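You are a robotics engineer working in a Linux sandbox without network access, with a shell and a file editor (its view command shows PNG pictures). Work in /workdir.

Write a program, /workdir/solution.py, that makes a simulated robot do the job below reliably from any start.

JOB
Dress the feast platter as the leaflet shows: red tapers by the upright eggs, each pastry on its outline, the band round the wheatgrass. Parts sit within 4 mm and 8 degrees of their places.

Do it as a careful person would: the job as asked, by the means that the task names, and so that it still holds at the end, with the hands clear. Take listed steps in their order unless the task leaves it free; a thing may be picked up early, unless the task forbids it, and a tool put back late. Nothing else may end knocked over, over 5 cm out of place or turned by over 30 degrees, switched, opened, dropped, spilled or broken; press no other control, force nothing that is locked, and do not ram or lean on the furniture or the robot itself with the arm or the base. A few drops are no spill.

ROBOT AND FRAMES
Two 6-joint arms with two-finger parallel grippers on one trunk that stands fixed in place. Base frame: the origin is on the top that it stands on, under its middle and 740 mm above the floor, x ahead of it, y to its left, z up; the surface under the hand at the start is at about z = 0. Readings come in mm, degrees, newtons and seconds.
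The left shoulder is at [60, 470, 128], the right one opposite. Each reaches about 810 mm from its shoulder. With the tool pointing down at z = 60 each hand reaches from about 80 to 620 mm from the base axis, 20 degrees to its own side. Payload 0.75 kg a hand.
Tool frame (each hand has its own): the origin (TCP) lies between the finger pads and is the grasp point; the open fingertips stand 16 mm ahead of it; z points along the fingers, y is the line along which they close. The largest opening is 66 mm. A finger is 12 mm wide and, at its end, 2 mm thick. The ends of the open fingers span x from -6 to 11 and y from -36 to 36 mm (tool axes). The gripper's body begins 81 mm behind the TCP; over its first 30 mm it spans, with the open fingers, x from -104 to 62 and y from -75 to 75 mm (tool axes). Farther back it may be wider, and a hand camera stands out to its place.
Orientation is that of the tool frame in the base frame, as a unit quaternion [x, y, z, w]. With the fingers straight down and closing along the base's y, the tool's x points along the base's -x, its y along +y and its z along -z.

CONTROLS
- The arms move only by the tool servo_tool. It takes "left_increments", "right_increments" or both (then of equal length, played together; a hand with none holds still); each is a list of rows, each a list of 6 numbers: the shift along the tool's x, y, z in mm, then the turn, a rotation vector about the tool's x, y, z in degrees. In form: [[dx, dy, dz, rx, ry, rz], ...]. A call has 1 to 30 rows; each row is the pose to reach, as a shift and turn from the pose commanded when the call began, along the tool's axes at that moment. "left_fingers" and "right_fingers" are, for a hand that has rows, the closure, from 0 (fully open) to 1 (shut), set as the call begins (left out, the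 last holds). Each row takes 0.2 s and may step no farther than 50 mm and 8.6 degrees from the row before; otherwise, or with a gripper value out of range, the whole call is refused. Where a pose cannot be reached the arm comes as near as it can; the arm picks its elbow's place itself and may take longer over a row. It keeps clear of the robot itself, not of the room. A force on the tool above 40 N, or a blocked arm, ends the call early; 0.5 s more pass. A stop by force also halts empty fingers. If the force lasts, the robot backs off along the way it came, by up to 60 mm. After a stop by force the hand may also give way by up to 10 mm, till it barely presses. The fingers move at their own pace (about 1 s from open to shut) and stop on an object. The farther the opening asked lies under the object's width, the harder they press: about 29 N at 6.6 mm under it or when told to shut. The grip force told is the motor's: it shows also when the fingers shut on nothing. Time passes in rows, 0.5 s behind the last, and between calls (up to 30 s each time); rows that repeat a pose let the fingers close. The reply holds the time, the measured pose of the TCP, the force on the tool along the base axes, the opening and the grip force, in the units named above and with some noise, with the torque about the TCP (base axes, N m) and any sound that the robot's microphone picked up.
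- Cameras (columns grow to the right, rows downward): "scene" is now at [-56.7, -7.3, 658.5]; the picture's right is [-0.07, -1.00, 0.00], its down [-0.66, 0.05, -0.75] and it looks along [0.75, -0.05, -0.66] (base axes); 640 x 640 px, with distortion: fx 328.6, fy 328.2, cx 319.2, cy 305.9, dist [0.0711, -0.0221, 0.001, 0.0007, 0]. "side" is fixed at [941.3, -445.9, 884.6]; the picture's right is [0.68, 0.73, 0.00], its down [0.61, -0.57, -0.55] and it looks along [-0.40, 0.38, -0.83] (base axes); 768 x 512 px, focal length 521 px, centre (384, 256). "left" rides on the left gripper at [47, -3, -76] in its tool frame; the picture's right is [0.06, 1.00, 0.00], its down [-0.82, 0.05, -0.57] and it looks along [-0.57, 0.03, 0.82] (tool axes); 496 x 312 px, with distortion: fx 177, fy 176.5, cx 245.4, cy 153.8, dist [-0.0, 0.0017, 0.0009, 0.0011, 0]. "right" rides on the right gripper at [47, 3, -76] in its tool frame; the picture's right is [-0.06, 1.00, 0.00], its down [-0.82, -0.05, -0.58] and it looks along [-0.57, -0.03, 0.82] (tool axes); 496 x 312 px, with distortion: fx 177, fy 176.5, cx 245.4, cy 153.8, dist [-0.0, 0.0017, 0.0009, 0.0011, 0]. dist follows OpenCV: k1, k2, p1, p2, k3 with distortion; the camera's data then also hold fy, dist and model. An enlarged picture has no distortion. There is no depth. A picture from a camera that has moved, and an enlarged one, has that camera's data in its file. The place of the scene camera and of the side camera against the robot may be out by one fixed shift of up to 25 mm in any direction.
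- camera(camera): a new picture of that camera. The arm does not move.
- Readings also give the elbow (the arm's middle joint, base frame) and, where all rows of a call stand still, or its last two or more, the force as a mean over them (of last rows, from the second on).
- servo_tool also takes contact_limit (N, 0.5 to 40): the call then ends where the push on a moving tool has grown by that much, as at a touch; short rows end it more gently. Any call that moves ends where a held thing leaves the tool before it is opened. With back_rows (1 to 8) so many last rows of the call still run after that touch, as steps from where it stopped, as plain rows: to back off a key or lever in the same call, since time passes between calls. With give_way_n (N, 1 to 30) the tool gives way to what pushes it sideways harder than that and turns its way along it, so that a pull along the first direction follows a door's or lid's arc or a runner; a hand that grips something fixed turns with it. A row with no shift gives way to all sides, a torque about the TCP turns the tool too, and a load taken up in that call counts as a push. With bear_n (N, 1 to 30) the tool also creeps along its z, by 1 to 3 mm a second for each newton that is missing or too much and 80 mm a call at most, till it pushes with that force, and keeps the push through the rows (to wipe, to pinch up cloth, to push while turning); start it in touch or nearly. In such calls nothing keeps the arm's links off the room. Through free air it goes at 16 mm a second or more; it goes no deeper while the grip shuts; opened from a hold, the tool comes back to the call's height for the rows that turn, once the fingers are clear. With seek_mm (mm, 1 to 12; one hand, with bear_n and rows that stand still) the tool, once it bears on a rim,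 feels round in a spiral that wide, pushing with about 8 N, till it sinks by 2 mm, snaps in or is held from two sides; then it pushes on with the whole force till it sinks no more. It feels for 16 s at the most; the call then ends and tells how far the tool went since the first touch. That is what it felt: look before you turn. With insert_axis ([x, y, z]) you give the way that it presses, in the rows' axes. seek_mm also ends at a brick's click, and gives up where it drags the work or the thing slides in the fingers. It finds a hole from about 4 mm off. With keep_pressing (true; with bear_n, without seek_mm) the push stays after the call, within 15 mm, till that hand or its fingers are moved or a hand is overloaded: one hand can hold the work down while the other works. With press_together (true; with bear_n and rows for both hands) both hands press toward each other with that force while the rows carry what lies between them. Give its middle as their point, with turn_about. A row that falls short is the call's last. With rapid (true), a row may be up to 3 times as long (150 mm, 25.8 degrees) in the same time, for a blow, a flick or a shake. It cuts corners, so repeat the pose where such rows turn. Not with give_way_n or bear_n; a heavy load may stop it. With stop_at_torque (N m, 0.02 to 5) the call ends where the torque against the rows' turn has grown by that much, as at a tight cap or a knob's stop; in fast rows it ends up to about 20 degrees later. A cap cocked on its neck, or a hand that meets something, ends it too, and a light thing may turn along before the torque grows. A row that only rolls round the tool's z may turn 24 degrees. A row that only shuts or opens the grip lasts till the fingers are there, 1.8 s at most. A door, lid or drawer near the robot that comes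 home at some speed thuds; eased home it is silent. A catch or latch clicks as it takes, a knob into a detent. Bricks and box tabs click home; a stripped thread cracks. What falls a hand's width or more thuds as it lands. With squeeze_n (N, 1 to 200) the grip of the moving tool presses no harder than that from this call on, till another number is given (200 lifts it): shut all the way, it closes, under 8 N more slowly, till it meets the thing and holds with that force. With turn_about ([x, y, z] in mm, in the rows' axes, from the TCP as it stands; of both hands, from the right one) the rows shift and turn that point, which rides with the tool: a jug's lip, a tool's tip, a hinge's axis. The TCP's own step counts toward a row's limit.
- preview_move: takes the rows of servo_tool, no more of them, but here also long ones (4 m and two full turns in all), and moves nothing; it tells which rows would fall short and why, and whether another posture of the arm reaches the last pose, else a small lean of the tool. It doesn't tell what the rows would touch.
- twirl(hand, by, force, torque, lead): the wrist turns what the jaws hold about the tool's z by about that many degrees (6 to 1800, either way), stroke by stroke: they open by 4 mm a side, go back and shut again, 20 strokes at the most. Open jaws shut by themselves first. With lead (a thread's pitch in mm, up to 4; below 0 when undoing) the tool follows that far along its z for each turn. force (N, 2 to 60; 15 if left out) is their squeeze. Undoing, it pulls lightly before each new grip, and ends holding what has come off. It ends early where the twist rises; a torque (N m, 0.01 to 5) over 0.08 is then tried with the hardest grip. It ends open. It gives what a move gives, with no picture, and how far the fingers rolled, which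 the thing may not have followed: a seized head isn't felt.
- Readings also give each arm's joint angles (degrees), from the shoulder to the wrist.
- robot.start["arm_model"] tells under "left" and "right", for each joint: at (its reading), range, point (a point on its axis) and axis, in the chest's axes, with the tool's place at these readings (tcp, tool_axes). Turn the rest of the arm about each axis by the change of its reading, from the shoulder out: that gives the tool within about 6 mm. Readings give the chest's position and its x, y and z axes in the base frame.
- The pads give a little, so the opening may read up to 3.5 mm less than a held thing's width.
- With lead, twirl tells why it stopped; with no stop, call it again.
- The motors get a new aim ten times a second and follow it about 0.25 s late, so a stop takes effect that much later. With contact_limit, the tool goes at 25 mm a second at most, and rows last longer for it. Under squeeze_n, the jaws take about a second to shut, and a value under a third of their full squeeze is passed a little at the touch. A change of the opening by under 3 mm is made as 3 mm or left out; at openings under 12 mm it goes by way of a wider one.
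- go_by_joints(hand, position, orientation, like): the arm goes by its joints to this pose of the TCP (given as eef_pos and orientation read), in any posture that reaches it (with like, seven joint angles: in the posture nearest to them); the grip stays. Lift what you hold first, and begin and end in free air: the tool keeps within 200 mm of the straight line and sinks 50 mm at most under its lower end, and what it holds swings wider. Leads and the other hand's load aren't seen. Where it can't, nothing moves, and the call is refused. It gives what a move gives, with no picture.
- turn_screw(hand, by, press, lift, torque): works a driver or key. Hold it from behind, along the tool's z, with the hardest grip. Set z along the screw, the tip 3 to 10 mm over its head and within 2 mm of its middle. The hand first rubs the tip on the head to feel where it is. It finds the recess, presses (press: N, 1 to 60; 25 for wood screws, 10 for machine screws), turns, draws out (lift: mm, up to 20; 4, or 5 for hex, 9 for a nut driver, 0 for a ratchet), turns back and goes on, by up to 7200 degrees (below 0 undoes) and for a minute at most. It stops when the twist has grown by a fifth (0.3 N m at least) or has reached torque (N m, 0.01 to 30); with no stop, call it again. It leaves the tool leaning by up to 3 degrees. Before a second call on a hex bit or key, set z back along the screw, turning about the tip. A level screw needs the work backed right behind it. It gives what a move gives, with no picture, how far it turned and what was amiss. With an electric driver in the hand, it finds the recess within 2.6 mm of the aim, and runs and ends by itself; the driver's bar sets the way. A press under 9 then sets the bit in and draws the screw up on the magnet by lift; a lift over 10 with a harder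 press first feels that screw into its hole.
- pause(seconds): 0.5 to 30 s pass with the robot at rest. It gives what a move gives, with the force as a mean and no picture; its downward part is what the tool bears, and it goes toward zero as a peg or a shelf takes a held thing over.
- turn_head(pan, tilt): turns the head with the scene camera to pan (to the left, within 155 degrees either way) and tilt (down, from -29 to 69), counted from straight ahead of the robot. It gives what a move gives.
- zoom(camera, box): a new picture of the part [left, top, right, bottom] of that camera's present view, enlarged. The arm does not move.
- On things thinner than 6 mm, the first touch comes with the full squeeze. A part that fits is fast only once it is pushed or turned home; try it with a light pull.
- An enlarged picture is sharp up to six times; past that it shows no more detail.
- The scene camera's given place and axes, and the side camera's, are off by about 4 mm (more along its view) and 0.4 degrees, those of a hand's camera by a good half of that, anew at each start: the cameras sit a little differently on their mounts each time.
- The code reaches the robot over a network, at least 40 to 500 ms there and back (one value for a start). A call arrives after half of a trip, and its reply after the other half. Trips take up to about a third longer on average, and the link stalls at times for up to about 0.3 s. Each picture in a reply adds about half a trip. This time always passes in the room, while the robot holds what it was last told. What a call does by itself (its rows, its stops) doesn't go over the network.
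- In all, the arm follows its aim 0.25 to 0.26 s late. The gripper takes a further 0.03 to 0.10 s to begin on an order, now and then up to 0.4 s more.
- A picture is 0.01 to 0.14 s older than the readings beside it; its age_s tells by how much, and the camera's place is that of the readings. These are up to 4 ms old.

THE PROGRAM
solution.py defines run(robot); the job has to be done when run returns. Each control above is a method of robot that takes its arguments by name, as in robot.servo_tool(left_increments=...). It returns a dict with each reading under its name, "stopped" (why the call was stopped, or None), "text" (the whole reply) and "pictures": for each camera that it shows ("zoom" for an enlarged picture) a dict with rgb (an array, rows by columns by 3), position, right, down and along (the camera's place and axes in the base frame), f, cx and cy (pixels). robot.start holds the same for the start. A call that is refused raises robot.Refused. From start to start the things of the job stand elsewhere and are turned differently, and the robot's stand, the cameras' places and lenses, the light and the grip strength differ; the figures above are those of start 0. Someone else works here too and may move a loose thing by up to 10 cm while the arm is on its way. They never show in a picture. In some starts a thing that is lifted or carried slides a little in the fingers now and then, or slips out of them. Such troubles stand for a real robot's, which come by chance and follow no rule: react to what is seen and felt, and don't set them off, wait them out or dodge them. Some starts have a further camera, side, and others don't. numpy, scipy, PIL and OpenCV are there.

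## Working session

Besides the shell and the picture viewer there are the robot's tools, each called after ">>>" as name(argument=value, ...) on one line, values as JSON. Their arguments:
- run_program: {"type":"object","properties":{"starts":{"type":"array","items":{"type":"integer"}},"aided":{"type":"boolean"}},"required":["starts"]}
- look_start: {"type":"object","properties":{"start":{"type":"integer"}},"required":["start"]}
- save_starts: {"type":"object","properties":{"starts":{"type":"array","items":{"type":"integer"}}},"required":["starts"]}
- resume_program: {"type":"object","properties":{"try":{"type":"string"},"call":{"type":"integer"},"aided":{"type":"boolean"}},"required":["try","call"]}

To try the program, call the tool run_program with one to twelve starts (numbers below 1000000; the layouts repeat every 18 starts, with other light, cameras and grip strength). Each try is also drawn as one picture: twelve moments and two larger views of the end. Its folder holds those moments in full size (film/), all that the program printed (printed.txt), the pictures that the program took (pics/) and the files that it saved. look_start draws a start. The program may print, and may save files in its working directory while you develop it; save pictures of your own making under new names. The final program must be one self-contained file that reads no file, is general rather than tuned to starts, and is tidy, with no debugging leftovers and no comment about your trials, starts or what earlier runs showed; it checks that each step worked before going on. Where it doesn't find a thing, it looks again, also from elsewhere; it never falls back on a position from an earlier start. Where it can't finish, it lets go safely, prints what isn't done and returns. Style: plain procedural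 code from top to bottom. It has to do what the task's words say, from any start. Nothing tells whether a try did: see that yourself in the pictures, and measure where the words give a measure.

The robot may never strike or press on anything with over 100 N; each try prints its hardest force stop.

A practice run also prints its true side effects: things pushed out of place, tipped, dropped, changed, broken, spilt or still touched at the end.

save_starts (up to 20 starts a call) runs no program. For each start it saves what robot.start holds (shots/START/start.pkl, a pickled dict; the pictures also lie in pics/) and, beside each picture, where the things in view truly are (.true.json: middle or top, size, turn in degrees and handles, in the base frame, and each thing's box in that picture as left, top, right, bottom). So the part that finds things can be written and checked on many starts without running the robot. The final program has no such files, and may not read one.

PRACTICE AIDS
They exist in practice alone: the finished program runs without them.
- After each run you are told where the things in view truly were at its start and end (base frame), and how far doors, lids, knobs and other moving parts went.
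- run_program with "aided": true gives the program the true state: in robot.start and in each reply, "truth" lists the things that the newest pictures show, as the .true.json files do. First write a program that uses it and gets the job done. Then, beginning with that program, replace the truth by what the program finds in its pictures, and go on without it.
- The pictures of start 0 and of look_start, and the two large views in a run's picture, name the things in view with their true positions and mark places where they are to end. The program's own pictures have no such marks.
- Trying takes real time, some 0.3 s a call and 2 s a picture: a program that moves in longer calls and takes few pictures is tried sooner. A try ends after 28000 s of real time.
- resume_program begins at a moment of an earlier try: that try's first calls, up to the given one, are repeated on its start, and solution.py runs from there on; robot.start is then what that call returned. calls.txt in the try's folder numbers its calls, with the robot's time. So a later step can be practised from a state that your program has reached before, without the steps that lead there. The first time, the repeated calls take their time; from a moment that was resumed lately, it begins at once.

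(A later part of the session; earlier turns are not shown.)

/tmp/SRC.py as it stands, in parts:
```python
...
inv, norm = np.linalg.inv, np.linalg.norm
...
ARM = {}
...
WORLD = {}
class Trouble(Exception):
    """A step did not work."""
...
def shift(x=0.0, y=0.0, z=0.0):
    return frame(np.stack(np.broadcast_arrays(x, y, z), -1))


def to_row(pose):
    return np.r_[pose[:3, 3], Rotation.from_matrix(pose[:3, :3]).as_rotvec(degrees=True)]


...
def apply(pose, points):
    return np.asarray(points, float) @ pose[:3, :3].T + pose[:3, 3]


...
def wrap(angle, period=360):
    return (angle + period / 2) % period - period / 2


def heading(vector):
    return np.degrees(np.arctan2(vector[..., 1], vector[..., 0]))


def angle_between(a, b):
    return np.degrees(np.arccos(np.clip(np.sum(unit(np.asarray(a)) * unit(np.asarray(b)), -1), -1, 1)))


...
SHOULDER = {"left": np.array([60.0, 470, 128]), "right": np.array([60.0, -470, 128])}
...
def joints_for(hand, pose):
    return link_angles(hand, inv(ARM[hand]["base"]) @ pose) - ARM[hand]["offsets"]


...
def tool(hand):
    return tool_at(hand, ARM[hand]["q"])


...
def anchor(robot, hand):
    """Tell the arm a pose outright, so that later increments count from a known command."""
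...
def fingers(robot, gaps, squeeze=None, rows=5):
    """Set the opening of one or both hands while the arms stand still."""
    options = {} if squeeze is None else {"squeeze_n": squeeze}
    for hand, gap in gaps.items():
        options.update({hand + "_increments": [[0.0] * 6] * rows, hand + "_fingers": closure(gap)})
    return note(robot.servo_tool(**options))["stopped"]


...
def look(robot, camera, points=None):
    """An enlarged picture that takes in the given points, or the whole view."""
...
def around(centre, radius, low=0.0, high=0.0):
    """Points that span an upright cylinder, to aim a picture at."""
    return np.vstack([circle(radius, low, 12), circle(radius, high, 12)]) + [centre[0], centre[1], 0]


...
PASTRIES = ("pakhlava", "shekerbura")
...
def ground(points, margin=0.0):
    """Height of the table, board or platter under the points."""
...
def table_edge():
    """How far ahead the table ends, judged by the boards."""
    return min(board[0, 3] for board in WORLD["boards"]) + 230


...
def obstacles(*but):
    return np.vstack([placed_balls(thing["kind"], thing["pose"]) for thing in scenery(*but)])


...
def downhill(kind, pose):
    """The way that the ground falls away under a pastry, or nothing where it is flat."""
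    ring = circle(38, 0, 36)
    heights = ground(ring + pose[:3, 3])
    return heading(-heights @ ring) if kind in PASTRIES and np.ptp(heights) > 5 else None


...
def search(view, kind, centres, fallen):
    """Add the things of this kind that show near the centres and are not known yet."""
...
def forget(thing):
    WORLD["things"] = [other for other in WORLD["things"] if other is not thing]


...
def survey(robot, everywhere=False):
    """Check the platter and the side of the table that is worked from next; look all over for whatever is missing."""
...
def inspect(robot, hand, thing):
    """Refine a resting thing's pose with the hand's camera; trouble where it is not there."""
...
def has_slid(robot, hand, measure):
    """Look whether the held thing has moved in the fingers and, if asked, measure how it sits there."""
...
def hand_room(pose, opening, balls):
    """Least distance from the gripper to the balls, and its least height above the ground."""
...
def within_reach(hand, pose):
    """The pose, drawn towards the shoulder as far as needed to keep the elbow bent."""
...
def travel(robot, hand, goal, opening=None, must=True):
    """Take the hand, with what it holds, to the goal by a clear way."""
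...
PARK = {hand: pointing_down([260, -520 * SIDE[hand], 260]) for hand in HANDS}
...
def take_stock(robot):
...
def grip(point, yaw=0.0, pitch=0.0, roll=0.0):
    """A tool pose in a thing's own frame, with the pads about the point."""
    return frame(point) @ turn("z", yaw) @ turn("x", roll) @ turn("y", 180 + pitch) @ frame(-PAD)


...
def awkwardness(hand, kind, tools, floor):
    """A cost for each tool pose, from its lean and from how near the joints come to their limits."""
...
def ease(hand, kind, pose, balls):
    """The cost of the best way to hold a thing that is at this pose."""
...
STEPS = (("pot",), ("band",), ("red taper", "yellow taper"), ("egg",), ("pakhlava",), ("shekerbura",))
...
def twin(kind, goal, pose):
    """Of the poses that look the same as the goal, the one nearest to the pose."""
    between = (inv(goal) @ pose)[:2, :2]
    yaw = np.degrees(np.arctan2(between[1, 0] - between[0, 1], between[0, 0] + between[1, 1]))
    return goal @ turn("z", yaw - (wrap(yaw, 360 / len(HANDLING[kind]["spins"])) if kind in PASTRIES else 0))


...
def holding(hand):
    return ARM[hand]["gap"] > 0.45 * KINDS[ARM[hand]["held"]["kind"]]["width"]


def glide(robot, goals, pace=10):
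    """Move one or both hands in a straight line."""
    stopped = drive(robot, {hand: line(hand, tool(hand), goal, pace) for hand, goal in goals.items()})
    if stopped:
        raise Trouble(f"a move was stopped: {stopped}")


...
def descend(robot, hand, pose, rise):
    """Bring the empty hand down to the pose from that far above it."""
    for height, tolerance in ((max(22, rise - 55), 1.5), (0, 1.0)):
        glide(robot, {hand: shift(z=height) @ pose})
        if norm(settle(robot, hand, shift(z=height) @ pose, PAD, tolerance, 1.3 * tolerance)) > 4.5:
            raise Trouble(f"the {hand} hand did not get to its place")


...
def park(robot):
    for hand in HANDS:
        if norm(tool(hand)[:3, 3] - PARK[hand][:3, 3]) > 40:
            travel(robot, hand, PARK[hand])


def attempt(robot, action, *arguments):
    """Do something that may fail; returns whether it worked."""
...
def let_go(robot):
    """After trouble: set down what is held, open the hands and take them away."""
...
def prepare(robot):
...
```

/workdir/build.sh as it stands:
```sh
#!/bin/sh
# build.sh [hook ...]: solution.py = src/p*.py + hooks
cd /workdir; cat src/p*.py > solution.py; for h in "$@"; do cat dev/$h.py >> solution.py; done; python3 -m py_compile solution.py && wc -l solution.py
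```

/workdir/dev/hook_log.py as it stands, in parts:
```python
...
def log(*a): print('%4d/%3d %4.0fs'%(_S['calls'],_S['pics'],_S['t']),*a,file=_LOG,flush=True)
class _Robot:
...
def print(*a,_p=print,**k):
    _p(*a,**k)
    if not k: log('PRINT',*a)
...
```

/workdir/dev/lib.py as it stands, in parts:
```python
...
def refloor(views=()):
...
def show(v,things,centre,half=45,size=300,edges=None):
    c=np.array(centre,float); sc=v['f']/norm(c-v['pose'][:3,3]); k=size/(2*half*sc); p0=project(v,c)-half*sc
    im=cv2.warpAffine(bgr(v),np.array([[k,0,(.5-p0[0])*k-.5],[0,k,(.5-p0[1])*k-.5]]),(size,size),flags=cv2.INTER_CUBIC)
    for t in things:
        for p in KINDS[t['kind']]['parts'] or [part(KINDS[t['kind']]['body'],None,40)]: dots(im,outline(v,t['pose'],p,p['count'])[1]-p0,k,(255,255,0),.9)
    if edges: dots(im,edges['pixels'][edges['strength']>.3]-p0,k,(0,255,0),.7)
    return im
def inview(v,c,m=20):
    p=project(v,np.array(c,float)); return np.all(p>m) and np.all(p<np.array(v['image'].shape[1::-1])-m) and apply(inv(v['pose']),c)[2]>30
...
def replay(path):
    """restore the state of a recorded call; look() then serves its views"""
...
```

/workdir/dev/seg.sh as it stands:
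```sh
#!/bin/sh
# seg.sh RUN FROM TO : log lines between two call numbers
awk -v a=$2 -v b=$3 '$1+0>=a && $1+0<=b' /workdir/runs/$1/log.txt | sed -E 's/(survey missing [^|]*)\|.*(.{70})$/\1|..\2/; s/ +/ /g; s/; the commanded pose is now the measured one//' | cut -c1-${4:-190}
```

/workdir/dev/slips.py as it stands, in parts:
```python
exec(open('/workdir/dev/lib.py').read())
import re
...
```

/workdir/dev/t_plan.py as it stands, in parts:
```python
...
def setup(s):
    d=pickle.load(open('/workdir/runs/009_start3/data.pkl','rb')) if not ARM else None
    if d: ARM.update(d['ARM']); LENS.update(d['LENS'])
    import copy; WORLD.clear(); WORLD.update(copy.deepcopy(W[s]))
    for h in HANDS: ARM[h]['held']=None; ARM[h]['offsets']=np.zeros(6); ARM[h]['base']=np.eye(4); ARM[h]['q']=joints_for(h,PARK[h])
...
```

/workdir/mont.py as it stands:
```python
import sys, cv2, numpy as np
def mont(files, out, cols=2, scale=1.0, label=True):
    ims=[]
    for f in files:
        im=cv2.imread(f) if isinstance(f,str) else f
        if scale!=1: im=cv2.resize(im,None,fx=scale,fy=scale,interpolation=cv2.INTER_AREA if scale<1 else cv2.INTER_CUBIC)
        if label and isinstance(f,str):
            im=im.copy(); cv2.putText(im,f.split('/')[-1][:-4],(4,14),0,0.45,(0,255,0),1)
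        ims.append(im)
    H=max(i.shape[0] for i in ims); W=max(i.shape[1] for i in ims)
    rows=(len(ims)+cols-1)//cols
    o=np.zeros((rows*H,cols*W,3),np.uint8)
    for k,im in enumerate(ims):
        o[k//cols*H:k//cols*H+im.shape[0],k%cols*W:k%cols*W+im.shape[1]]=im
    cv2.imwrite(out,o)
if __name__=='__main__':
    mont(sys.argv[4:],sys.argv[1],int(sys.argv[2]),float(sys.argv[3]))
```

```bash
cd /workdir && grep -c NUDGE runs/017_start*/log.txt; for s in 9 10 15; do echo == $s; grep -E "NUDGE|PRINT" runs/017_start$s/log.txt | cut -c1-190 | head -14; done
```

```text
runs/017_start0/log.txt:0
runs/017_start10/log.txt:7
runs/017_start11/log.txt:0
runs/017_start12/log.txt:2
runs/017_start14/log.txt:2
runs/017_start15/log.txt:9
runs/017_start16/log.txt:2
runs/017_start17/log.txt:0
runs/017_start3/log.txt:0
runs/017_start6/log.txt:4
runs/017_start7/log.txt:4
runs/017_start9/log.txt:6
== 9
 568/213  990s PRINT Trouble: a move was stopped: stopped in row 6 (left hand): the held thing left the tool; the commanded pose is now the measured one
 667/245 1173s PRINT Trouble: the pakhlava is no longer where it was
 676/250 1182s  NUDGE pakhlava [697.2 111.7   0.1] yaw 65 -> [704.7 111.4   0. ] yaw 92 tip [671.2 102.2   7.7] [693.8  89.5   7.7] lean 50
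 678/251 1194s  NUDGE pakhlava [696.8 111.6   0.5] yaw 65 -> [704.4 111.2   0. ] yaw 92 tip [670.8 102.1   7.7] [693.5  89.4   7.7] lean 50
 692/254 1219s PRINT Trouble: no way was found to move the pakhlava
 698/258 1223s PRINT Trouble: no way was found to move the pakhlava
 704/262 1227s PRINT Trouble: no way was found to move the pakhlava
 710/266 1230s PRINT Trouble: no way was found to move the pakhlava
 716/270 1234s PRINT Trouble: no way was found to move the pakhlava
 722/274 1238s PRINT Trouble: no way was found to move the pakhlava
 728/278 1242s PRINT Trouble: no way was found to move the pakhlava
 819/309 1408s  NUDGE shekerbura [652.1 297.2   9.4] yaw 142 -> [679.1 306.1   0. ] yaw 125 tip [618.3 283.   14.9] [649.9 304.1  14.9] lean 15
 821/310 1416s  NUDGE shekerbura [656.4 298.8   6.5] yaw 142 -> [674.  291.4   0. ] yaw 112 tip [626.6 308.2  15.4] [664.1 314.1  15.4] lean 20
 832/312 1441s  NUDGE shekerbura [670.5 294.6  -0. ] yaw 141 -> [678.2 275.1   0. ] yaw 105 tip [657.1 324.9   5.8] [685.8 299.9   5.8] lean 25
== 10
  92/ 47  185s PRINT Trouble: the fingers missed the band
 386/149  702s PRINT Trouble: a hand missed the platter's rim
 610/221 1094s PRINT Trouble: turning the platter was stopped: stopped in row 6 (right hand): the held thing left the tool; the commanded pose is now the measured one
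 645/228 1170s PRINT Trouble: turning the platter was stopped: stopped in row 5 (right hand): the held thing left the tool; the commanded pose is now the measured one
 831/292 1520s PRINT Trouble: turning the platter was stopped: stopped in row 6 (right hand): the held thing left the tool; the commanded pose is now the measured one
 868/298 1593s PRINT Trouble: turning the platter was stopped: stopped in row 5 (right hand): the held thing left the tool; the commanded pose is now the measured one
 894/304 1656s  NUDGE shekerbura [690.4 207.4  11.4] yaw 148 -> [717.5 224.6   0. ] yaw -150 tip [657. 192.  17.] [718.9 194.6  17. ] lean 40
 896/305 1663s  NUDGE shekerbura [694.  204.5   6.7] yaw -46 -> [716.1 204.4   0. ] yaw 36 tip [652.7 199.   17. ] [715.4 172.8  17. ] lean 40
 907/308 1690s  NUDGE shekerbura [702.2 209.2  -0.1] yaw 164 -> [712.1 229.7   0. ] yaw -141 tip [682.  174.8  17. ] [731.5 201.   17. ] lean 40
 909/309 1700s  NUDGE shekerbura [702.5 209.4  -0.2] yaw 164 -> [712.2 229.8   0. ] yaw -141 tip [682.3 175.   17. ] [731.7 201.2  17. ] lean 40
 920/312 1726s  NUDGE shekerbura [713.4 226.9   2.8] yaw -179 -> [717.2 236.2   0. ] yaw -148 tip [702.4 189.6   7. ] [730.3 205.4   7. ] lean 40
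 922/313 1735s  NUDGE shekerbura [716.4 228.5   1.2] yaw -177 -> [717.1 220.5   0. ] yaw 168 tip [713.1 270.2   6.7] [727.1 256.    6.7] lean 35
 934/316 1758s  NUDGE shekerbura [714.8 222.5   2.8] yaw 175 -> [712.8 241.5   0. ] yaw -134 tip [715.7 177.5   7.4] [748.4 223.    7.4] lean 45
 936/317 1768s PRINT Trouble: no way was found to move the shekerbura
== 15
 335/140  596s PRINT Trouble: a hand did not get to the platter's rim
 586/232 1064s  NUDGE pakhlava [689.  181.5   0.2] yaw 78 -> [696.9 197.9   0. ] yaw 114 tip [674.2 141.8   6.7] [698.5 171.1   6.7] lean 35
 588/233 1081s  NUDGE pakhlava [688.2 181.4   0.4] yaw 79 -> [696.2 197.7   0. ] yaw 114 tip [673.5 141.6   6.7] [697.7 170.9   6.7] lean 35
 704/276 1312s  NUDGE shekerbura [621.5 200.6   9.2] yaw -16 -> [627.2 187.4  10. ] yaw -63 tip [609.9 247.9  15.4] [637.8 213.9  15.4] lean 20
 714/279 1338s  NUDGE shekerbura [662.3 330.3  -0.1] yaw 176 -> [668.2 349.3   0. ] yaw -138 tip [649.4 294.3  10.2] [684.5 320.7  10.2] lean 20
 716/280 1352s  NUDGE shekerbura [661.  330.1   1. ] yaw 177 -> [681.3 335.3   0. ] yaw -145 tip [630.6 322.8  15.4] [667.6 314.2  15.4] lean 20
 730/283 1381s  NUDGE shekerbura [679.6 326.4   0.1] yaw -179 -> [676.4 340.3   0. ] yaw -153 tip [686.6 282.    5.8] [701.6 310.2   5.8] lean 25
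 732/284 1393s  NUDGE shekerbura [679.7 326.3   0.3] yaw -179 -> [684.9 343.    0. ] yaw -142 tip [666.7 290.3   5.8] [697.1 313.2   5.8] lean 25
 774/297 1466s  NUDGE shekerbura [622.5 184.9  10. ] yaw -20 -> [628.3 186.7  10. ] yaw 5 tip [585.6 159.1  15.4] [611.6 158.2  15.4] lean 20
 776/298 1474s  NUDGE shekerbura [624.2 185.1   9.5] yaw -20 -> [630.  186.9  10. ] yaw 5 tip [587.4 159.2  15.4] [613.4 158.4  15.4] lean 20
 786/301 1495s PRINT Trouble: no way was found to move the shekerbura
 790/303 1500s PRINT Trouble: no way was found to move the shekerbura
 794/305 1504s PRINT Trouble: no way was found to move the shekerbura
 798/307 1507s PRINT Trouble: no way was found to move the shekerbura
```

```bash
cd /workdir && cat > dev/t_far.py <<'E'
__name__='x'; exec(open('/workdir/dev/t_plan.py').read())
for s in range(18):
    setup(s); refloor(); out_=[]
    for kind in PASTRIES:
        T=[t for t in WORLD['things'] if t['kind']==kind]
        while T:
            E=[ease('left',kind,t['pose'],obstacles(t)) for t in T]; k=int(np.argmin(E)); t=T.pop(k)
            P=t['pose']; out=heading(P[:3,3]-SHOULDER['left']); d=norm((P[:3,3]-SHOULDER['left'])[:2])
            if E[k]>3.5 or d>660:
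                b=apply(inv(WORLD['boards'][0]),P[:3,3])
                print(s,kind[:3],P[:3,3],'d%.0f rel %.0f tilt %.0f ease %.1f'%(d,wrap(heading(P[:3,0])-out),angle_between(P[:3,2],[0,0,1]),E[k]),'board',b[:2],'edge %.0f'%table_edge(),flush=True)
            forget(t)
E
python3 dev/t_far.py; dev/seg.sh 017_start9 555 692 150 | grep -v settle | head -50
```

```text
0 she [679.8 175.9  -0.2] d686 rel 42 tilt 0 ease 3.0 board [ 195.1 -103.5] edge 712
3 she [701.3 226.3  -0.1] d686 rel -31 tilt 0 ease inf board [203.7 -39.4] edge 729
4 pak [683.3 190.5   0.2] d683 rel -132 tilt 0 ease 1.5 board [194.4 -91.6] edge 718
4 she [680.1 331.4   0. ] d635 rel 13 tilt 0 ease 6.4 board [190.4  49.3] edge 718
5 she [683.7 282.1  -0.4] d651 rel -11 tilt 0 ease inf board [178.4  -5.4] edge 732
6 she [695.6 247.9   0.2] d673 rel 13 tilt 1 ease inf board [191.8 -41.5] edge 734
9 she [657.1 298.7   5.7] d621 rel 159 tilt 11 ease 3.8 board [162.5   6.8] edge 725
10 she [704.7 206.8   3.5] d696 rel 4 tilt 8 ease inf board [169.8 -76.1] edge 737
12 she [633.7 216.6   9.2] d627 rel 14 tilt 25 ease inf board [149.5 -65.9] edge 716
13 she [675.6 239.5   0.2] d657 rel -160 tilt 0 ease 5.6 board [190.8 -32.2] edge 715
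14 pak [692.6 197.9   0.2] d689 rel 24 tilt 0 ease 1.7 board [184.7 -90.8] edge 738
14 she [700.8 353.1   0.1] d651 rel 176 tilt 0 ease inf board [193.   64.4] edge 738
15 pak [688.5 182.1   0. ] d691 rel 103 tilt 0 ease 9.8 board [194.1 -90.6] edge 724
15 she [621.4 200.5   9. ] d623 rel 8 tilt 1 ease 5.5 board [127.1 -71.9] edge 724
15 she [662.3 330.5   0.5] d618 rel -171 tilt 2 ease inf board [168.8  57.9] edge 724
16 pak [664.1 194.8   5.1] d664 rel -174 tilt 9 ease 1.5 board [168.8 -81.2] edge 725
16 pak [689.4 278.4   0. ] d658 rel -76 tilt 0 ease 5.4 board [194.7   2.2] edge 725
17 she [706.5 327.6   0.2] d662 rel -109 tilt 0 ease 1.1 board [193.8  49.7] edge 742
 555/210 962s held l0.57/1.0 l0.64/0.9 l0.63/0.9 gap 33.2 moved [-0. -0. 0.] [ 0. -0. 0.] err [ 0.2 -1.2 -3. ] tilt 0/2
 555/210 962s lower 1.5 True [0.2 0.2 0.3] 0.2 deg
 556/210 964s fingers {'left': (47.2, 47.1, 0.1)}
 561/212 975s survey missing {} |.. egg 0.3/1 egg 0.5/0 egg 0.5/2 pak 0.3/0 pak 0.3/0 pak 0.5/0 red 0.9/0
 561/212 975s ADVANCE ('pakhlava',) doubt 0.0
 561/212 975s plan pakhlava [410. 230.2 10.1] ('lean 16 16 open 53.2 53.2 final 1', [[1.0, 0.9], [0.3, 0.3]])
 563/213 980s inspect change [ 0.2 -0.1 0.1 0.2 0.3 -0.2] err [-0.1 -0.6 -3.5] tilt 0/0
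 563/213 980s plan pakhlava [409.8 230.3 10.3] ('lean 16 16 open 53.2 53.2 final 1', [[0.8, 0.9], [0.3, 0.3]])
 567/213 988s fingers {'left': (0.0, 33.8, 3.9)}
 568/213 990s STOPPED stopped in row 6 (left hand): the held thing left the tool
 568/213 990s PRINT Trouble: a move was stopped: stopped in row 6 (left hand): the held thing left the tool
 569/213 991s STOPPED stopped in row 1 (left hand): the held thing left the tool
 569/213 991s fingers {'left': (0.0, 11.8, 0.0)}
 570/213 993s fingers {'left': (21.8, 21.5, 0.1)}
 576/216 998s admit pakhlava [409.4 230.6 10.2] yaw 165 tilt 0 a 0.84
 576/216 998s survey missing {} |.. egg 0.3/1 egg 0.5/0 egg 0.5/2 pak 0.3/0 pak 0.3/0 pak 0.5/0 red 0.9/0
 576/216 998s ADVANCE ('pakhlava',) doubt 1.0
 576/216 998s plan pakhlava [409.4 230.6 10.2] ('lean 20 21 open 53.2 53.2 final 1', [[1.0, 0.9], [0.3, 0.3]])
 578/217 1005s inspect change [ 0.1 -0.1 0.2 0.1 0.6 -0.3] err [-0.5 -0.3 -3.4] tilt 1/0
 578/217 1005s plan pakhlava [409.4 230.7 10.3] ('lean 21 21 open 53.2 53.2 final 1', [[0.7, 0.9], [0.3, 0.3]])
 582/217 1012s fingers {'left': (0.0, 33.8, 3.3)}
 585/219 1014s held l0.60/0.9 s0.75/0.3 gap 33.8 moved [-0.4 0.1 -0. ] [-0. -0.8 0. ] err [-0.2 -1.4 -2.9] tilt 2/1
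 585/219 1014s plan pakhlava [410.9 229.5 47.9] ('lean 21 20 open None 47.2 final 1', [[0.0, 2.3], [0.0, 0.0]])
 585/219 1014s route 26 rows top 149
 589/222 1020s held l0.41/0.8 s0.48/0.2 l0.41/0.7 l0.41/0.7 s0.70/0.2 gap 33.8 moved [-0.3 0.3 -0.4] [-0. -0.7 -0. ] err [ 0.8 -0.6 -2.8] tilt 1/1
 595/223 1027s held l0.40/0.9 l0.43/0.9 l0.42/0.9 gap 33.8 moved [ 0. -0. -0.] [-0. 0. -0.] err [ 0.3 -0.6 -2.6] tilt 0/1
 595/223 1027s lower 9 True [0. 0.3 0.2] 0.4 deg
 600/224 1032s held l0.36/0.9 l0.40/0.9 l0.38/0.9 gap 33.8 moved [0. 0. 0.] [0. 0. 0.] err [ 0.5 -0.4 -2.3] tilt 0/1
 600/224 1032s lower 1.5 True [0.2 0.6 1.9] 0.4 deg
 601/224 1034s fingers {'left': (47.2, 46.9, 0.0)}
 606/226 1043s survey missing {} |.. egg 0.5/0 egg 0.5/2 pak 0.3/0 pak 0.3/0 pak 0.5/0 red 0.9/0 pak 0.6/0
 606/226 1043s ADVANCE ('pakhlava',) doubt 0.0
 612/227 1064s fingers {'left': (0.0, 6.5, 28.8), 'right': (0.0, 6.1, 30.0)}
 614/227 1071s fingers {'left': (16.0, 16.1, 0.1), 'right': (16.0, 16.1, 0.1)}
 616/228 1073s platter moved [ 0.4 -0.2 0.3]
 616/228 1073s stroke -65 got -62.8 centre [-0.2 3.8] [(142, 14), (294, 14)]
 621/229 1085s fingers {'left': (0.0, 8.0, 19.9), 'right': (0.0, 7.4, 21.8)}
 623/229 1090s fingers {'left': (16.0, 15.6, 0.0), 'right': (16.0, 16.3, 0.1)}
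 625/230 1092s platter moved [-0.1 0.3 0.5]
 625/230 1092s stroke -34 got -31.0 centre [-1.7 -4.3] [(112, 28), (288, 28)]
 631/231 1103s fingers {'left': (0.0, 7.4, 24.1), 'right': (0.0, 6.7, 28.0)}
 633/231 1109s fingers {'left': (16.0, 16.1, 0.0), 'right': (16.0, 15.6, 0.0)}
 635/232 1110s stroke -36 got -34.6 centre [-0.4 2.1] [(113, 28), (289, 14)]
 639/234 1120s survey missing {} |.. egg 0.5/0 egg 0.5/2 pak 1.1/1 pak 0.3/0 pak 1.3/2 red 0.9/0 pak 0.6/0
 639/234 1120s ADVANCE ('pakhlava',) doubt 0.3
 639/234 1120s plan pakhlava [493. 218.1 10.1] ('lean 5 5 open 53.2 53.2 final 1', [[0.4, 0.3], [0.0, 0.0]])
 641/235 1126s inspect change [ 0.1 -0. 0.3 0.5 -0.6 -0.4] err [ 0.1 -1. -3.3] tilt 1/0
 641/235 1126s plan pakhlava [493. 218.1 10.5] ('lean 4 5 open 53.2 53.2 final 1', [[0.0, 0.3], [0.0, 0.0]])
 647/235 1136s fingers {'left': (0.0, 33.1, 4.0)}
 650/237 1137s held l0.78/1.0 s0.65/0.9 gap 33.1 moved [-0.1 0. 0.2] [ 0.2 -0.6 -0.8] err [-0. -0.4 -3.3] tilt 1/0
```

```bash
cd /workdir && cat > /tmp/a.py <<'E'
exec(open('/workdir/dev/lib.py').read())
ims=[]
for path,c in (('runs/017_start12/rec0840_survey.pkl',(594,148,17)),('runs/017_start16/rec0825_survey.pkl',(550,200,20))):
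    r=replay(path); c=np.array(c,float)
    vs=[v for v in r['views'] if inview(v,c)]
    v=max(vs,key=lambda v:v['f']); print(len(vs),v['f'],v['f']/norm(c-v['pose'][:3,3]))
    ims.append(show(v,[],c,90,600))
cv2.imwrite('/tmp/o.png',np.hstack(ims))
E
python3 /tmp/a.py
```

```text
6 1410.7 1.5377885959830524
5 1445.7 1.6124187542388397
```

View /tmp/o.png

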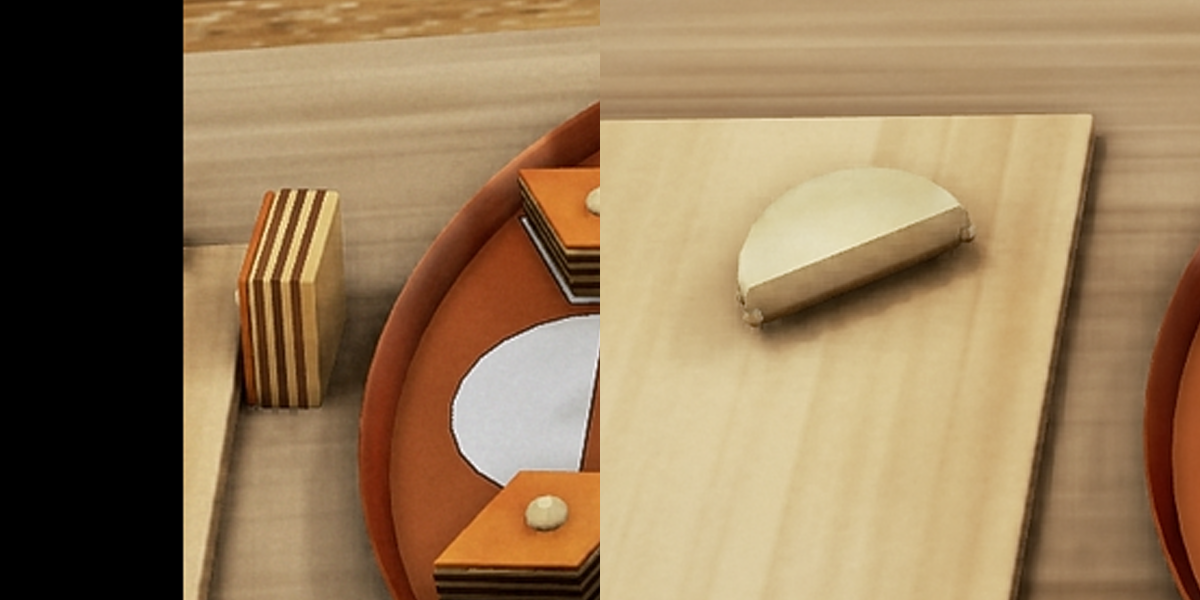

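```bash
cd /workdir
cat > dev/hook_skew.py <<'E'

def _trial(robot,thing,skew,roll,flat_high):
    kind=thing['kind']; h='left'
    chord={'shekerbura':36+skew*0.24,'pakhlava':34.2+skew*0.5}[kind]; opening=min(66,chord+12)
    def options():
        out=[]
        for sg,flip,ps,rs in itertools.product((1,-1),(0,180),(1,-1),(1,-1)):
            if kind=='shekerbura':
                ax=sg*skew; pt=np.array([2.8-11.6*(skew/60)**2,7*sg*(skew/60)**2,0]); nat=0
            else:
                nat=sg*59; ax=sg*(59-skew); pt=np.zeros(3)
            pitch=ps*30; r=rs*roll
            pt[2]=2.8+np.abs([np.cos(np.radians(pitch)),*np.sin(np.radians([pitch,r]))])@[4,6,opening/2]
            G=grip(pt,ax-90+flip,pitch,r); a=heading(G[:3,2])
            if skew and abs(wrap(nat-a,180))>abs(wrap(ax-a,180)): continue
            if kind=='shekerbura' and roll and (G[0,2]<0)!=flat_high: continue
            T=thing['pose']@G; c=awkwardness(h,kind,T[None],ground(thing['pose'][:3,3],-20))[0]
            c+=np.abs(joints_for(h,T)-ARM[h]['q']).max()/100+20*(hand_room(T,opening,obstacles(thing))[0]<3)
            out.append((c,G))
        return min(out,key=lambda o:o[0])
    c,G=options()
    if c>15: log('TRIAL skip',kind,skew,roll,flat_high); return False
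    travel(robot,h,shift(z=35)@thing['pose']@G,opening); inspect(robot,h,thing)
    before=thing['pose']; T=before@G
    descend(robot,h,T,35); fingers(robot,{h:0},3,rows=10); g0=ARM[h]['gap']
    thing['in_hand'],ARM[h]['held']=inv(tool(h))@thing['pose'],thing
    res='ok'; turn_=0; g1=0
    try:
        if not holding(h): raise Trouble('missed')
        glide(robot,{h:shift(z=14)@T},6); glide(robot,{h:shift(-30,0,14)@T},15); glide(robot,{h:shift(z=14)@T},15); g1=ARM[h]['gap']
        if not holding(h): raise Trouble('lost')
        i0=thing['in_hand']; has_slid(robot,h,True); turn_=to_row(inv(i0)@thing['in_hand'])
        glide(robot,{h:shift(z=2)@T},6)
    except Trouble as t: res=str(t)[-70:-40] if len(str(t))>40 else str(t)
    fingers(robot,{h:opening},rows=6); ARM[h]['held']=None; forget(thing)
    glide(robot,{h:within_reach(h,shift(z=40)@tool(h))}); anchor(robot,h)
    travel(robot,h,PARK[h]); c=before[:3,3]
    search(look(robot,'scene',around(c,110)),kind,[c[:2]],False)
    new=[t for t in WORLD['things'] if t['kind']==kind and norm(t['pose'][:3,3]-c)<70 and not t.get('old')]
    d=to_row(inv(before)@twin(kind,new[0]['pose'],before)) if new else None
    log('TRIAL',kind[:3],'skew',skew,'roll',roll,'flat_high',int(flat_high),res,'gap %.1f %.1f'%(g0,g1),'inhand',turn_,'after',d,'ax %.0f'%wrap(heading(G[:3,1]),180))
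    return True
def run(robot):
    robot=_Robot(robot); take_stock(robot); prepare(robot); WORLD['abandoned']=list(STEPS[:4]); survey(robot,True)
    rng=np.random.default_rng(int(robot.start['left_eef_pos'][0]*10))
    M=[(s,r,f) for s in (0,30,45,60) for r in (0,10,15,20) for f in (True,False) if (s,r)!=(0,0)]
    P=[(s,r,False) for s in (0,14,28,40) for r in (0,12,20,28) if (s,r)!=(0,0)]
    for kind,L,n in (('shekerbura',M,18),('pakhlava',P,9)):
        T=[t for t in WORLD['things'] if t['kind']==kind]
        thing=min(T,key=lambda t:ease('left',kind,t['pose'],obstacles(t))+norm(t['pose'][:2,3]-[450,300])/100)
        for t in WORLD['things']: t['old']=t is not thing
        fresh=True; done=0
        for k in rng.permutation(len(L)):
            T=[t for t in WORLD['things'] if t['kind']==kind and not t.get('old')]
            if not T:
                park(robot); survey(robot,True); T=[t for t in WORLD['things'] if t['kind']==kind and not t.get('old')]
                if not T: break
            if fresh or downhill(kind,T[0]['pose']) is not None:
                if not attempt(robot,transfer,'left',T[0],[]): let_go(robot); continue
                fresh=False
            try: ok=_trial(robot,T[0],*L[k]); done+=ok
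            except (Trouble,robot.Refused) as t: log('TRIAL trouble',t); let_go(robot)
            if done>=n: break
    park(robot); log('END')
E
./build.sh hook_log hook_skew
```

```text
2291 solution.py
```

>>> run_program(starts=[1,2,4,5,8,13], aided=true)

```text
start 1: the program ran to its end; ended at 927 s after 481 calls; force stops 0; side effects: none; picture: runs/018_start1/film.png
truly, at the start (base frame, mm): copper feast platter middle [520.0, -40.0, 13.0], turned 90.0 degrees; wheatgrass pot middle [507.0, -395.0, 59.0], turned -149.0 degrees; red band middle [515.0, -305.0, 19.0], turned 90.0 degrees; red taper middle [385.0, -435.0, 55.0], turned 90.0 degrees; red taper middle [385.0, -285.0, 55.0], turned 90.0 degrees; red taper middle [438.0, -360.0, 55.0], turned 90.0 degrees; yellow taper middle [385.0, -360.0, 55.0], turned 90.0 degrees; yellow taper middle [438.0, -435.0, 55.0], turned 90.0 degrees; yellow taper middle [438.0, -285.0, 55.0], turned 90.0 degrees; feast egg middle [634.0, -404.0, 37.0], turned -102.0 degrees; feast egg middle [692.0, -333.0, 27.0], turned -103.0 degrees; feast egg middle [669.0, -252.0, 27.0], turned 141.0 degrees; saffron pakhlava middle [386.0, 201.0, 24.0], turned 179.0 degrees; saffron pakhlava middle [387.0, 276.0, 24.0], turned 179.0 degrees; saffron pakhlava middle [388.0, 351.0, 24.0], turned 179.0 degrees; saffron pakhlava middle [483.0, 200.0, 24.0], turned 179.0 degrees
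truly, at the end (base frame, mm): copper feast platter middle [520.0, -40.0, 13.0], turned 90.0 degrees; wheatgrass pot middle [507.0, -395.0, 59.0], turned -149.0 degrees; red band middle [515.0, -305.0, 19.0], turned 90.0 degrees; red taper middle [385.0, -435.0, 55.0], turned 90.0 degrees; red taper middle [385.0, -285.0, 55.0], turned 90.0 degrees; red taper middle [438.0, -360.0, 55.0], turned 90.0 degrees; yellow taper middle [385.0, -360.0, 55.0], turned 90.0 degrees; yellow taper middle [438.0, -435.0, 55.0], turned 90.0 degrees; yellow taper middle [438.0, -285.0, 55.0], turned 90.0 degrees; feast egg middle [634.0, -404.0, 37.0], turned -102.0 degrees; feast egg middle [692.0, -333.0, 27.0], turned -103.0 degrees; feast egg middle [669.0, -252.0, 27.0], turned 141.0 degrees; saffron pakhlava middle [386.0, 201.0, 24.0], turned 179.0 degrees; saffron pakhlava middle [445.0, 309.0, 24.0], turned -110.0 degrees; saffron pakhlava middle [388.0, 351.0, 24.0], turned 179.0 degrees; saffron pakhlava middle [483.0, 200.0, 24.0], turned 179.0 degrees
Trouble: the shekerbura is no longer where it was
Trouble: no way was found to move the shekerbura
Trouble: no way was found to move the shekerbura
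Trouble: no way was found to move the shekerbura
Trouble: no way was found to move the shekerbura
Trouble: no way was found to move the shekerbura
Trouble: no way was found to move the shekerbura
Trouble: no way was found to move the shekerbura
Trouble: no way was found to move the shekerbura
Trouble: no way was found to move the shekerbura
Trouble: no way was found to move the shekerbura
Trouble: no way was found to move the shekerbura
Trouble: no way was found to move the shekerbura
Trouble: no way was found to move the shekerbura
Trouble: no way was found to move the shekerbura
Trouble: no way was found to move the shekerbura

start 2: the program ran to its end; ended at 383 s after 211 calls; force stops 0; side effects: none; picture: runs/018_start2/film.png
truly, at the start (base frame, mm): copper feast platter middle [520.0, -40.0, 13.0], turned 90.0 degrees; wheatgrass pot middle [693.0, -345.0, 49.0], turned -51.0 degrees; red band middle [522.0, -264.0, 19.0], turned -67.0 degrees; red taper middle [385.0, -435.0, 55.0], turned 90.0 degrees; red taper middle [385.0, -285.0, 55.0], turned 90.0 degrees; red taper middle [438.0, -360.0, 55.0], turned 90.0 degrees; yellow taper middle [385.0, -360.0, 55.0], turned 90.0 degrees; yellow taper middle [438.0, -435.0, 55.0], turned 90.0 degrees; yellow taper middle [438.0, -285.0, 55.0], turned 90.0 degrees; feast egg middle [600.0, -438.0, 39.0], turned 90.0 degrees; feast egg middle [600.0, -360.0, 39.0], turned 90.0 degrees; feast egg middle [709.0, -260.0, 19.0], turned 87.0 degrees; saffron pakhlava middle [400.0, 205.0, 24.0], turned 180.0 degrees; saffron pakhlava middle [400.0, 280.0, 24.0], turned 180.0 degrees; saffron pakhlava middle [400.0, 355.0, 24.0], turned 180.0 degrees; saffron pakhlava middle [523.0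, 175.0, 24.0], turned -90.0 degrees
truly, at the end (base frame, mm): copper feast platter middle [520.0, -40.0, 13.0], turned 90.0 degrees; wheatgrass pot middle [693.0, -345.0, 49.0], turned -51.0 degrees; red band middle [522.0, -264.0, 19.0], turned -67.0 degrees; red taper middle [385.0, -435.0, 55.0], turned 90.0 degrees; red taper middle [385.0, -285.0, 55.0], turned 90.0 degrees; red taper middle [438.0, -360.0, 55.0], turned 90.0 degrees; yellow taper middle [385.0, -360.0, 55.0], turned 90.0 degrees; yellow taper middle [438.0, -435.0, 55.0], turned 90.0 degrees; yellow taper middle [438.0, -285.0, 55.0], turned 90.0 degrees; feast egg middle [600.0, -438.0, 39.0], turned 90.0 degrees; feast egg middle [600.0, -360.0, 39.0], turned 90.0 degrees; feast egg middle [709.0, -260.0, 19.0], turned 87.0 degrees; saffron pakhlava middle [400.0, 205.0, 24.0], turned 180.0 degrees; saffron pakhlava middle [416.0, 277.0, 24.0], turned 179.0 degrees; saffron pakhlava middle [400.0, 355.0, 24.0], turned 180.0 degrees; saffron pakhlava middle [523.0, 175.0, 24.0], turned -90.0 degrees
Trouble: no way was found to move the shekerbura
Trouble: no way was found to move the shekerbura
Trouble: no way was found to move the shekerbura
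Trouble: no way was found to move the shekerbura
Trouble: no way was found to move the shekerbura
Trouble: no way was found to move the shekerbura
Trouble: no way was found to move the shekerbura
Trouble: no way was found to move the shekerbura
Trouble: no way was found to move the shekerbura
Trouble: no way was found to move the shekerbura
Trouble: no way was found to move the shekerbura
Trouble: no way was found to move the shekerbura
Trouble: no way was found to move the shekerbura
Trouble: no way was found to move the shekerbura
Trouble: no way was found to move the shekerbura
Trouble: no way was found to move the shekerbura
Trouble: no way was found to move the shekerbura
Trouble: no way was found to move the shekerbura
Trouble: no way was found to move the shekerbura
Trouble: no way was found to move the shekerbura
Trouble: no way was found to move the shekerbura
Trouble: no way was found to move the shekerbura
Trouble: no way was found to move the shekerbura
Trouble: no way was found to move the shekerbura
Trouble: no way was found to move the shekerbura
Trouble: no way was found to move the shekerbura
Trouble: no way was found to move the shekerbura
Trouble: no way was found to move the shekerbura
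Trouble: no way was found to move the shekerbura

start 4: the program ran to its end; ended at 543 s after 298 calls; force stops 0; side effects: none; picture: runs/018_start4/film.png
truly, at the start (base frame, mm): copper feast platter middle [520.0, -40.0, 13.0], turned 90.0 degrees; wheatgrass pot middle [523.0, -438.0, 59.0], turned -168.0 degrees; red band middle [523.0, -267.0, 19.0], turned -53.0 degrees; red taper middle [385.0, -435.0, 55.0], turned 90.0 degrees; red taper middle [385.0, -285.0, 55.0], turned 90.0 degrees; red taper middle [438.0, -360.0, 55.0], turned 90.0 degrees; yellow taper middle [385.0, -360.0, 55.0], turned 90.0 degrees; yellow taper middle [438.0, -435.0, 55.0], turned 90.0 degrees; yellow taper middle [438.0, -285.0, 55.0], turned 90.0 degrees; feast egg middle [683.0, -382.0, 27.0], turned -21.0 degrees; feast egg middle [556.0, -354.0, 37.0], turned -93.0 degrees; feast egg middle [674.0, -296.0, 27.0], turned 137.0 degrees; saffron pakhlava middle [386.0, 262.0, 24.0], turned 29.0 degrees; saffron pakhlava middle [694.0, 187.0, 14.0], turned -155.0 degrees; saffron pakhlava middle [400.0, 355.0, 24.0], turned 180.0 degrees; saffron pakhlava middle [497.0, 205.0, 24.0], turned 180.0 degrees
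truly, at the end (base frame, mm): copper feast platter middle [520.0, -40.0, 13.0], turned 90.0 degrees; wheatgrass pot middle [523.0, -438.0, 59.0], turned -168.0 degrees; red band middle [523.0, -267.0, 19.0], turned -53.0 degrees; red taper middle [385.0, -435.0, 55.0], turned 90.0 degrees; red taper middle [385.0, -285.0, 55.0], turned 90.0 degrees; red taper middle [438.0, -360.0, 55.0], turned 90.0 degrees; yellow taper middle [385.0, -360.0, 55.0], turned 90.0 degrees; yellow taper middle [438.0, -435.0, 55.0], turned 90.0 degrees; yellow taper middle [438.0, -285.0, 55.0], turned 90.0 degrees; feast egg middle [683.0, -382.0, 27.0], turned -21.0 degrees; feast egg middle [556.0, -354.0, 37.0], turned -93.0 degrees; feast egg middle [674.0, -296.0, 27.0], turned 137.0 degrees; saffron pakhlava middle [386.0, 262.0, 24.0], turned 29.0 degrees; saffron pakhlava middle [694.0, 187.0, 14.0], turned -155.0 degrees; saffron pakhlava middle [400.0, 355.0, 24.0], turned 180.0 degrees; saffron pakhlava middle [497.0, 205.0, 24.0], turned 180.0 degrees
Trouble: no way was found to move the pakhlava
Trouble: no way was found to move the pakhlava

start 5: the program ran to its end; ended at 834 s after 499 calls; force stops 0; side effects: none; picture: runs/018_start5/film.png
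truly, at the start (base frame, mm): copper feast platter middle [501.0, -34.0, 13.0], turned 90.0 degrees; wheatgrass pot middle [500.0, -441.0, 59.0], turned 25.0 degrees; red band middle [530.0, -309.0, 19.0], turned -33.0 degrees; red taper middle [385.0, -435.0, 55.0], turned 90.0 degrees; red taper middle [385.0, -285.0, 55.0], turned 90.0 degrees; red taper middle [438.0, -360.0, 55.0], turned 90.0 degrees; yellow taper middle [385.0, -360.0, 55.0], turned 90.0 degrees; yellow taper middle [438.0, -435.0, 55.0], turned 90.0 degrees; yellow taper middle [438.0, -285.0, 55.0], turned 90.0 degrees; feast egg middle [600.0, -438.0, 39.0], turned 90.0 degrees; feast egg middle [712.0, -367.0, 19.0], turned 94.0 degrees; feast egg middle [642.0, -259.0, 37.0], turned 127.0 degrees; saffron pakhlava middle [400.0, 205.0, 24.0], turned 180.0 degrees; saffron pakhlava middle [400.0, 280.0, 24.0], turned 180.0 degrees; saffron pakhlava middle [491.0, 356.0, 24.0], turned -104.0 degrees; saffron pakhlava middle [494.0, 180.0, 24.0], turned -163.0 degrees
truly, at the end (base frame, mm): copper feast platter middle [501.0, -34.0, 13.0], turned 90.0 degrees; wheatgrass pot middle [500.0, -441.0, 59.0], turned 25.0 degrees; red band middle [530.0, -309.0, 19.0], turned -33.0 degrees; red taper middle [385.0, -435.0, 55.0], turned 90.0 degrees; red taper middle [385.0, -285.0, 55.0], turned 90.0 degrees; red taper middle [438.0, -360.0, 55.0], turned 90.0 degrees; yellow taper middle [385.0, -360.0, 55.0], turned 90.0 degrees; yellow taper middle [438.0, -435.0, 55.0], turned 90.0 degrees; yellow taper middle [438.0, -285.0, 55.0], turned 90.0 degrees; feast egg middle [600.0, -438.0, 39.0], turned 90.0 degrees; feast egg middle [712.0, -367.0, 19.0], turned 94.0 degrees; feast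 egg middle [642.0, -259.0, 37.0], turned 127.0 degrees; saffron pakhlava middle [400.0, 205.0, 24.0], turned -180.0 degrees; saffron pakhlava middle [400.0, 280.0, 24.0], turned -180.0 degrees; saffron pakhlava middle [530.0, 331.0, 24.0], turned -52.0 degrees; saffron pakhlava middle [494.0, 180.0, 24.0], turned -163.0 degrees
Trouble: no way was found to move the shekerbura
Trouble: no way was found to move the shekerbura
Trouble: no way was found to move the shekerbura
Trouble: no way was found to move the shekerbura
Trouble: no way was found to move the shekerbura
Trouble: no way was found to move the shekerbura
Trouble: no way was found to move the shekerbura
Trouble: no way was found to move the shekerbura
Trouble: no way was found to move the shekerbura
Trouble: no way was found to move the shekerbura
Trouble: no way was found to move the shekerbura
Trouble: no way was found to move the shekerbura
Trouble: no way was found to move the shekerbura
Trouble: no way was found to move the shekerbura
Trouble: no way was found to move the shekerbura

start 8: the program ran to its end; ended at 1001 s after 527 calls; force stops 0; side effects: none; picture: runs/018_start8/film.png
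truly, at the start (base frame, mm): copper feast platter middle [520.0, -40.0, 13.0], turned 90.0 degrees; wheatgrass pot middle [494.0, -447.0, 59.0], turned 72.0 degrees; red band middle [529.0, -293.0, 19.0], turned 126.0 degrees; red taper middle [385.0, -435.0, 55.0], turned 90.0 degrees; red taper middle [385.0, -285.0, 55.0], turned 90.0 degrees; red taper middle [438.0, -360.0, 55.0], turned 90.0 degrees; yellow taper middle [385.0, -360.0, 55.0], turned 90.0 degrees; yellow taper middle [438.0, -435.0, 55.0], turned 90.0 degrees; yellow taper middle [438.0, -285.0, 55.0], turned 90.0 degrees; feast egg middle [564.0, -413.0, 37.0], turned 82.0 degrees; feast egg middle [664.0, -386.0, 27.0], turned -27.0 degrees; feast egg middle [668.0, -253.0, 27.0], turned -116.0 degrees; saffron pakhlava middle [385.0, 194.0, 24.0], turned 116.0 degrees; saffron pakhlava middle [401.0, 285.0, 24.0], turned -25.0 degrees; saffron pakhlava middle [389.0, 365.0, 24.0], turned 180.0 degrees; saffron pakhlava middle [473.0, 198.0, 24.0], turned 75.0 degrees
truly, at the end (base frame, mm): copper feast platter middle [520.0, -40.0, 13.0], turned 90.0 degrees; wheatgrass pot middle [494.0, -447.0, 59.0], turned 72.0 degrees; red band middle [529.0, -293.0, 19.0], turned 126.0 degrees; red taper middle [385.0, -435.0, 55.0], turned 90.0 degrees; red taper middle [385.0, -285.0, 55.0], turned 90.0 degrees; red taper middle [438.0, -360.0, 55.0], turned 90.0 degrees; yellow taper middle [385.0, -360.0, 55.0], turned 90.0 degrees; yellow taper middle [438.0, -435.0, 55.0], turned 90.0 degrees; yellow taper middle [438.0, -285.0, 55.0], turned 90.0 degrees; feast egg middle [564.0, -413.0, 37.0], turned 82.0 degrees; feast egg middle [664.0, -386.0, 27.0], turned -27.0 degrees; feast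 egg middle [668.0, -253.0, 27.0], turned -116.0 degrees; saffron pakhlava middle [385.0, 194.0, 24.0], turned 116.0 degrees; saffron pakhlava middle [401.0, 285.0, 24.0], turned -25.0 degrees; saffron pakhlava middle [389.0, 365.0, 24.0], turned 180.0 degrees; saffron pakhlava middle [473.0, 198.0, 24.0], turned 75.0 degrees
Trouble: the pakhlava is no longer where it was

start 13: the program ran to its end; ended at 731 s after 430 calls; force stops 0; side effects: none; picture: runs/018_start13/film.png
truly, at the start (base frame, mm): copper feast platter middle [546.0, -31.0, 13.0], turned 89.0 degrees; wheatgrass pot middle [490.0, -446.0, 59.0], turned 9.0 degrees; red band middle [515.0, -305.0, 19.0], turned 90.0 degrees; red taper middle [385.0, -435.0, 55.0], turned 90.0 degrees; red taper middle [385.0, -285.0, 55.0], turned 90.0 degrees; red taper middle [438.0, -360.0, 55.0], turned 90.0 degrees; yellow taper middle [385.0, -360.0, 55.0], turned 90.0 degrees; yellow taper middle [438.0, -435.0, 55.0], turned 90.0 degrees; yellow taper middle [438.0, -285.0, 55.0], turned 90.0 degrees; feast egg middle [682.0, -421.0, 27.0], turned -99.0 degrees; feast egg middle [692.0, -345.0, 27.0], turned 4.0 degrees; feast egg middle [667.0, -260.0, 27.0], turned -49.0 degrees; saffron pakhlava middle [387.0, 201.0, 24.0], turned -179.0 degrees; saffron pakhlava middle [386.0, 276.0, 24.0], turned -179.0 degrees; saffron pakhlava middle [385.0, 351.0, 24.0], turned -179.0 degrees; saffron pakhlava middle [487.0, 237.0, 24.0], turned -96.0 degrees
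truly, at the end (base frame, mm): copper feast platter middle [546.0, -31.0, 13.0], turned 89.0 degrees; wheatgrass pot middle [490.0, -446.0, 59.0], turned 9.0 degrees; red band middle [515.0, -305.0, 19.0], turned 90.0 degrees; red taper middle [385.0, -435.0, 55.0], turned 90.0 degrees; red taper middle [385.0, -285.0, 55.0], turned 90.0 degrees; red taper middle [438.0, -360.0, 55.0], turned 90.0 degrees; yellow taper middle [385.0, -360.0, 55.0], turned 90.0 degrees; yellow taper middle [438.0, -435.0, 55.0], turned 90.0 degrees; yellow taper middle [438.0, -285.0, 55.0], turned 90.0 degrees; feast egg middle [682.0, -421.0, 27.0], turned -99.0 degrees; feast egg middle [692.0, -345.0, 27.0], turned 4.0 degrees; feast egg middle [667.0, -260.0, 27.0], turned -49.0 degrees; saffron pakhlava middle [387.0, 201.0, 24.0], turned -179.0 degrees; saffron pakhlava middle [359.0, 267.0, 24.0], turned 156.0 degrees; saffron pakhlava middle [327.0, 368.0, 20.0], turned -128.0 degrees; saffron pakhlava middle [487.0, 237.0, 24.0], turned -96.0 degrees
```

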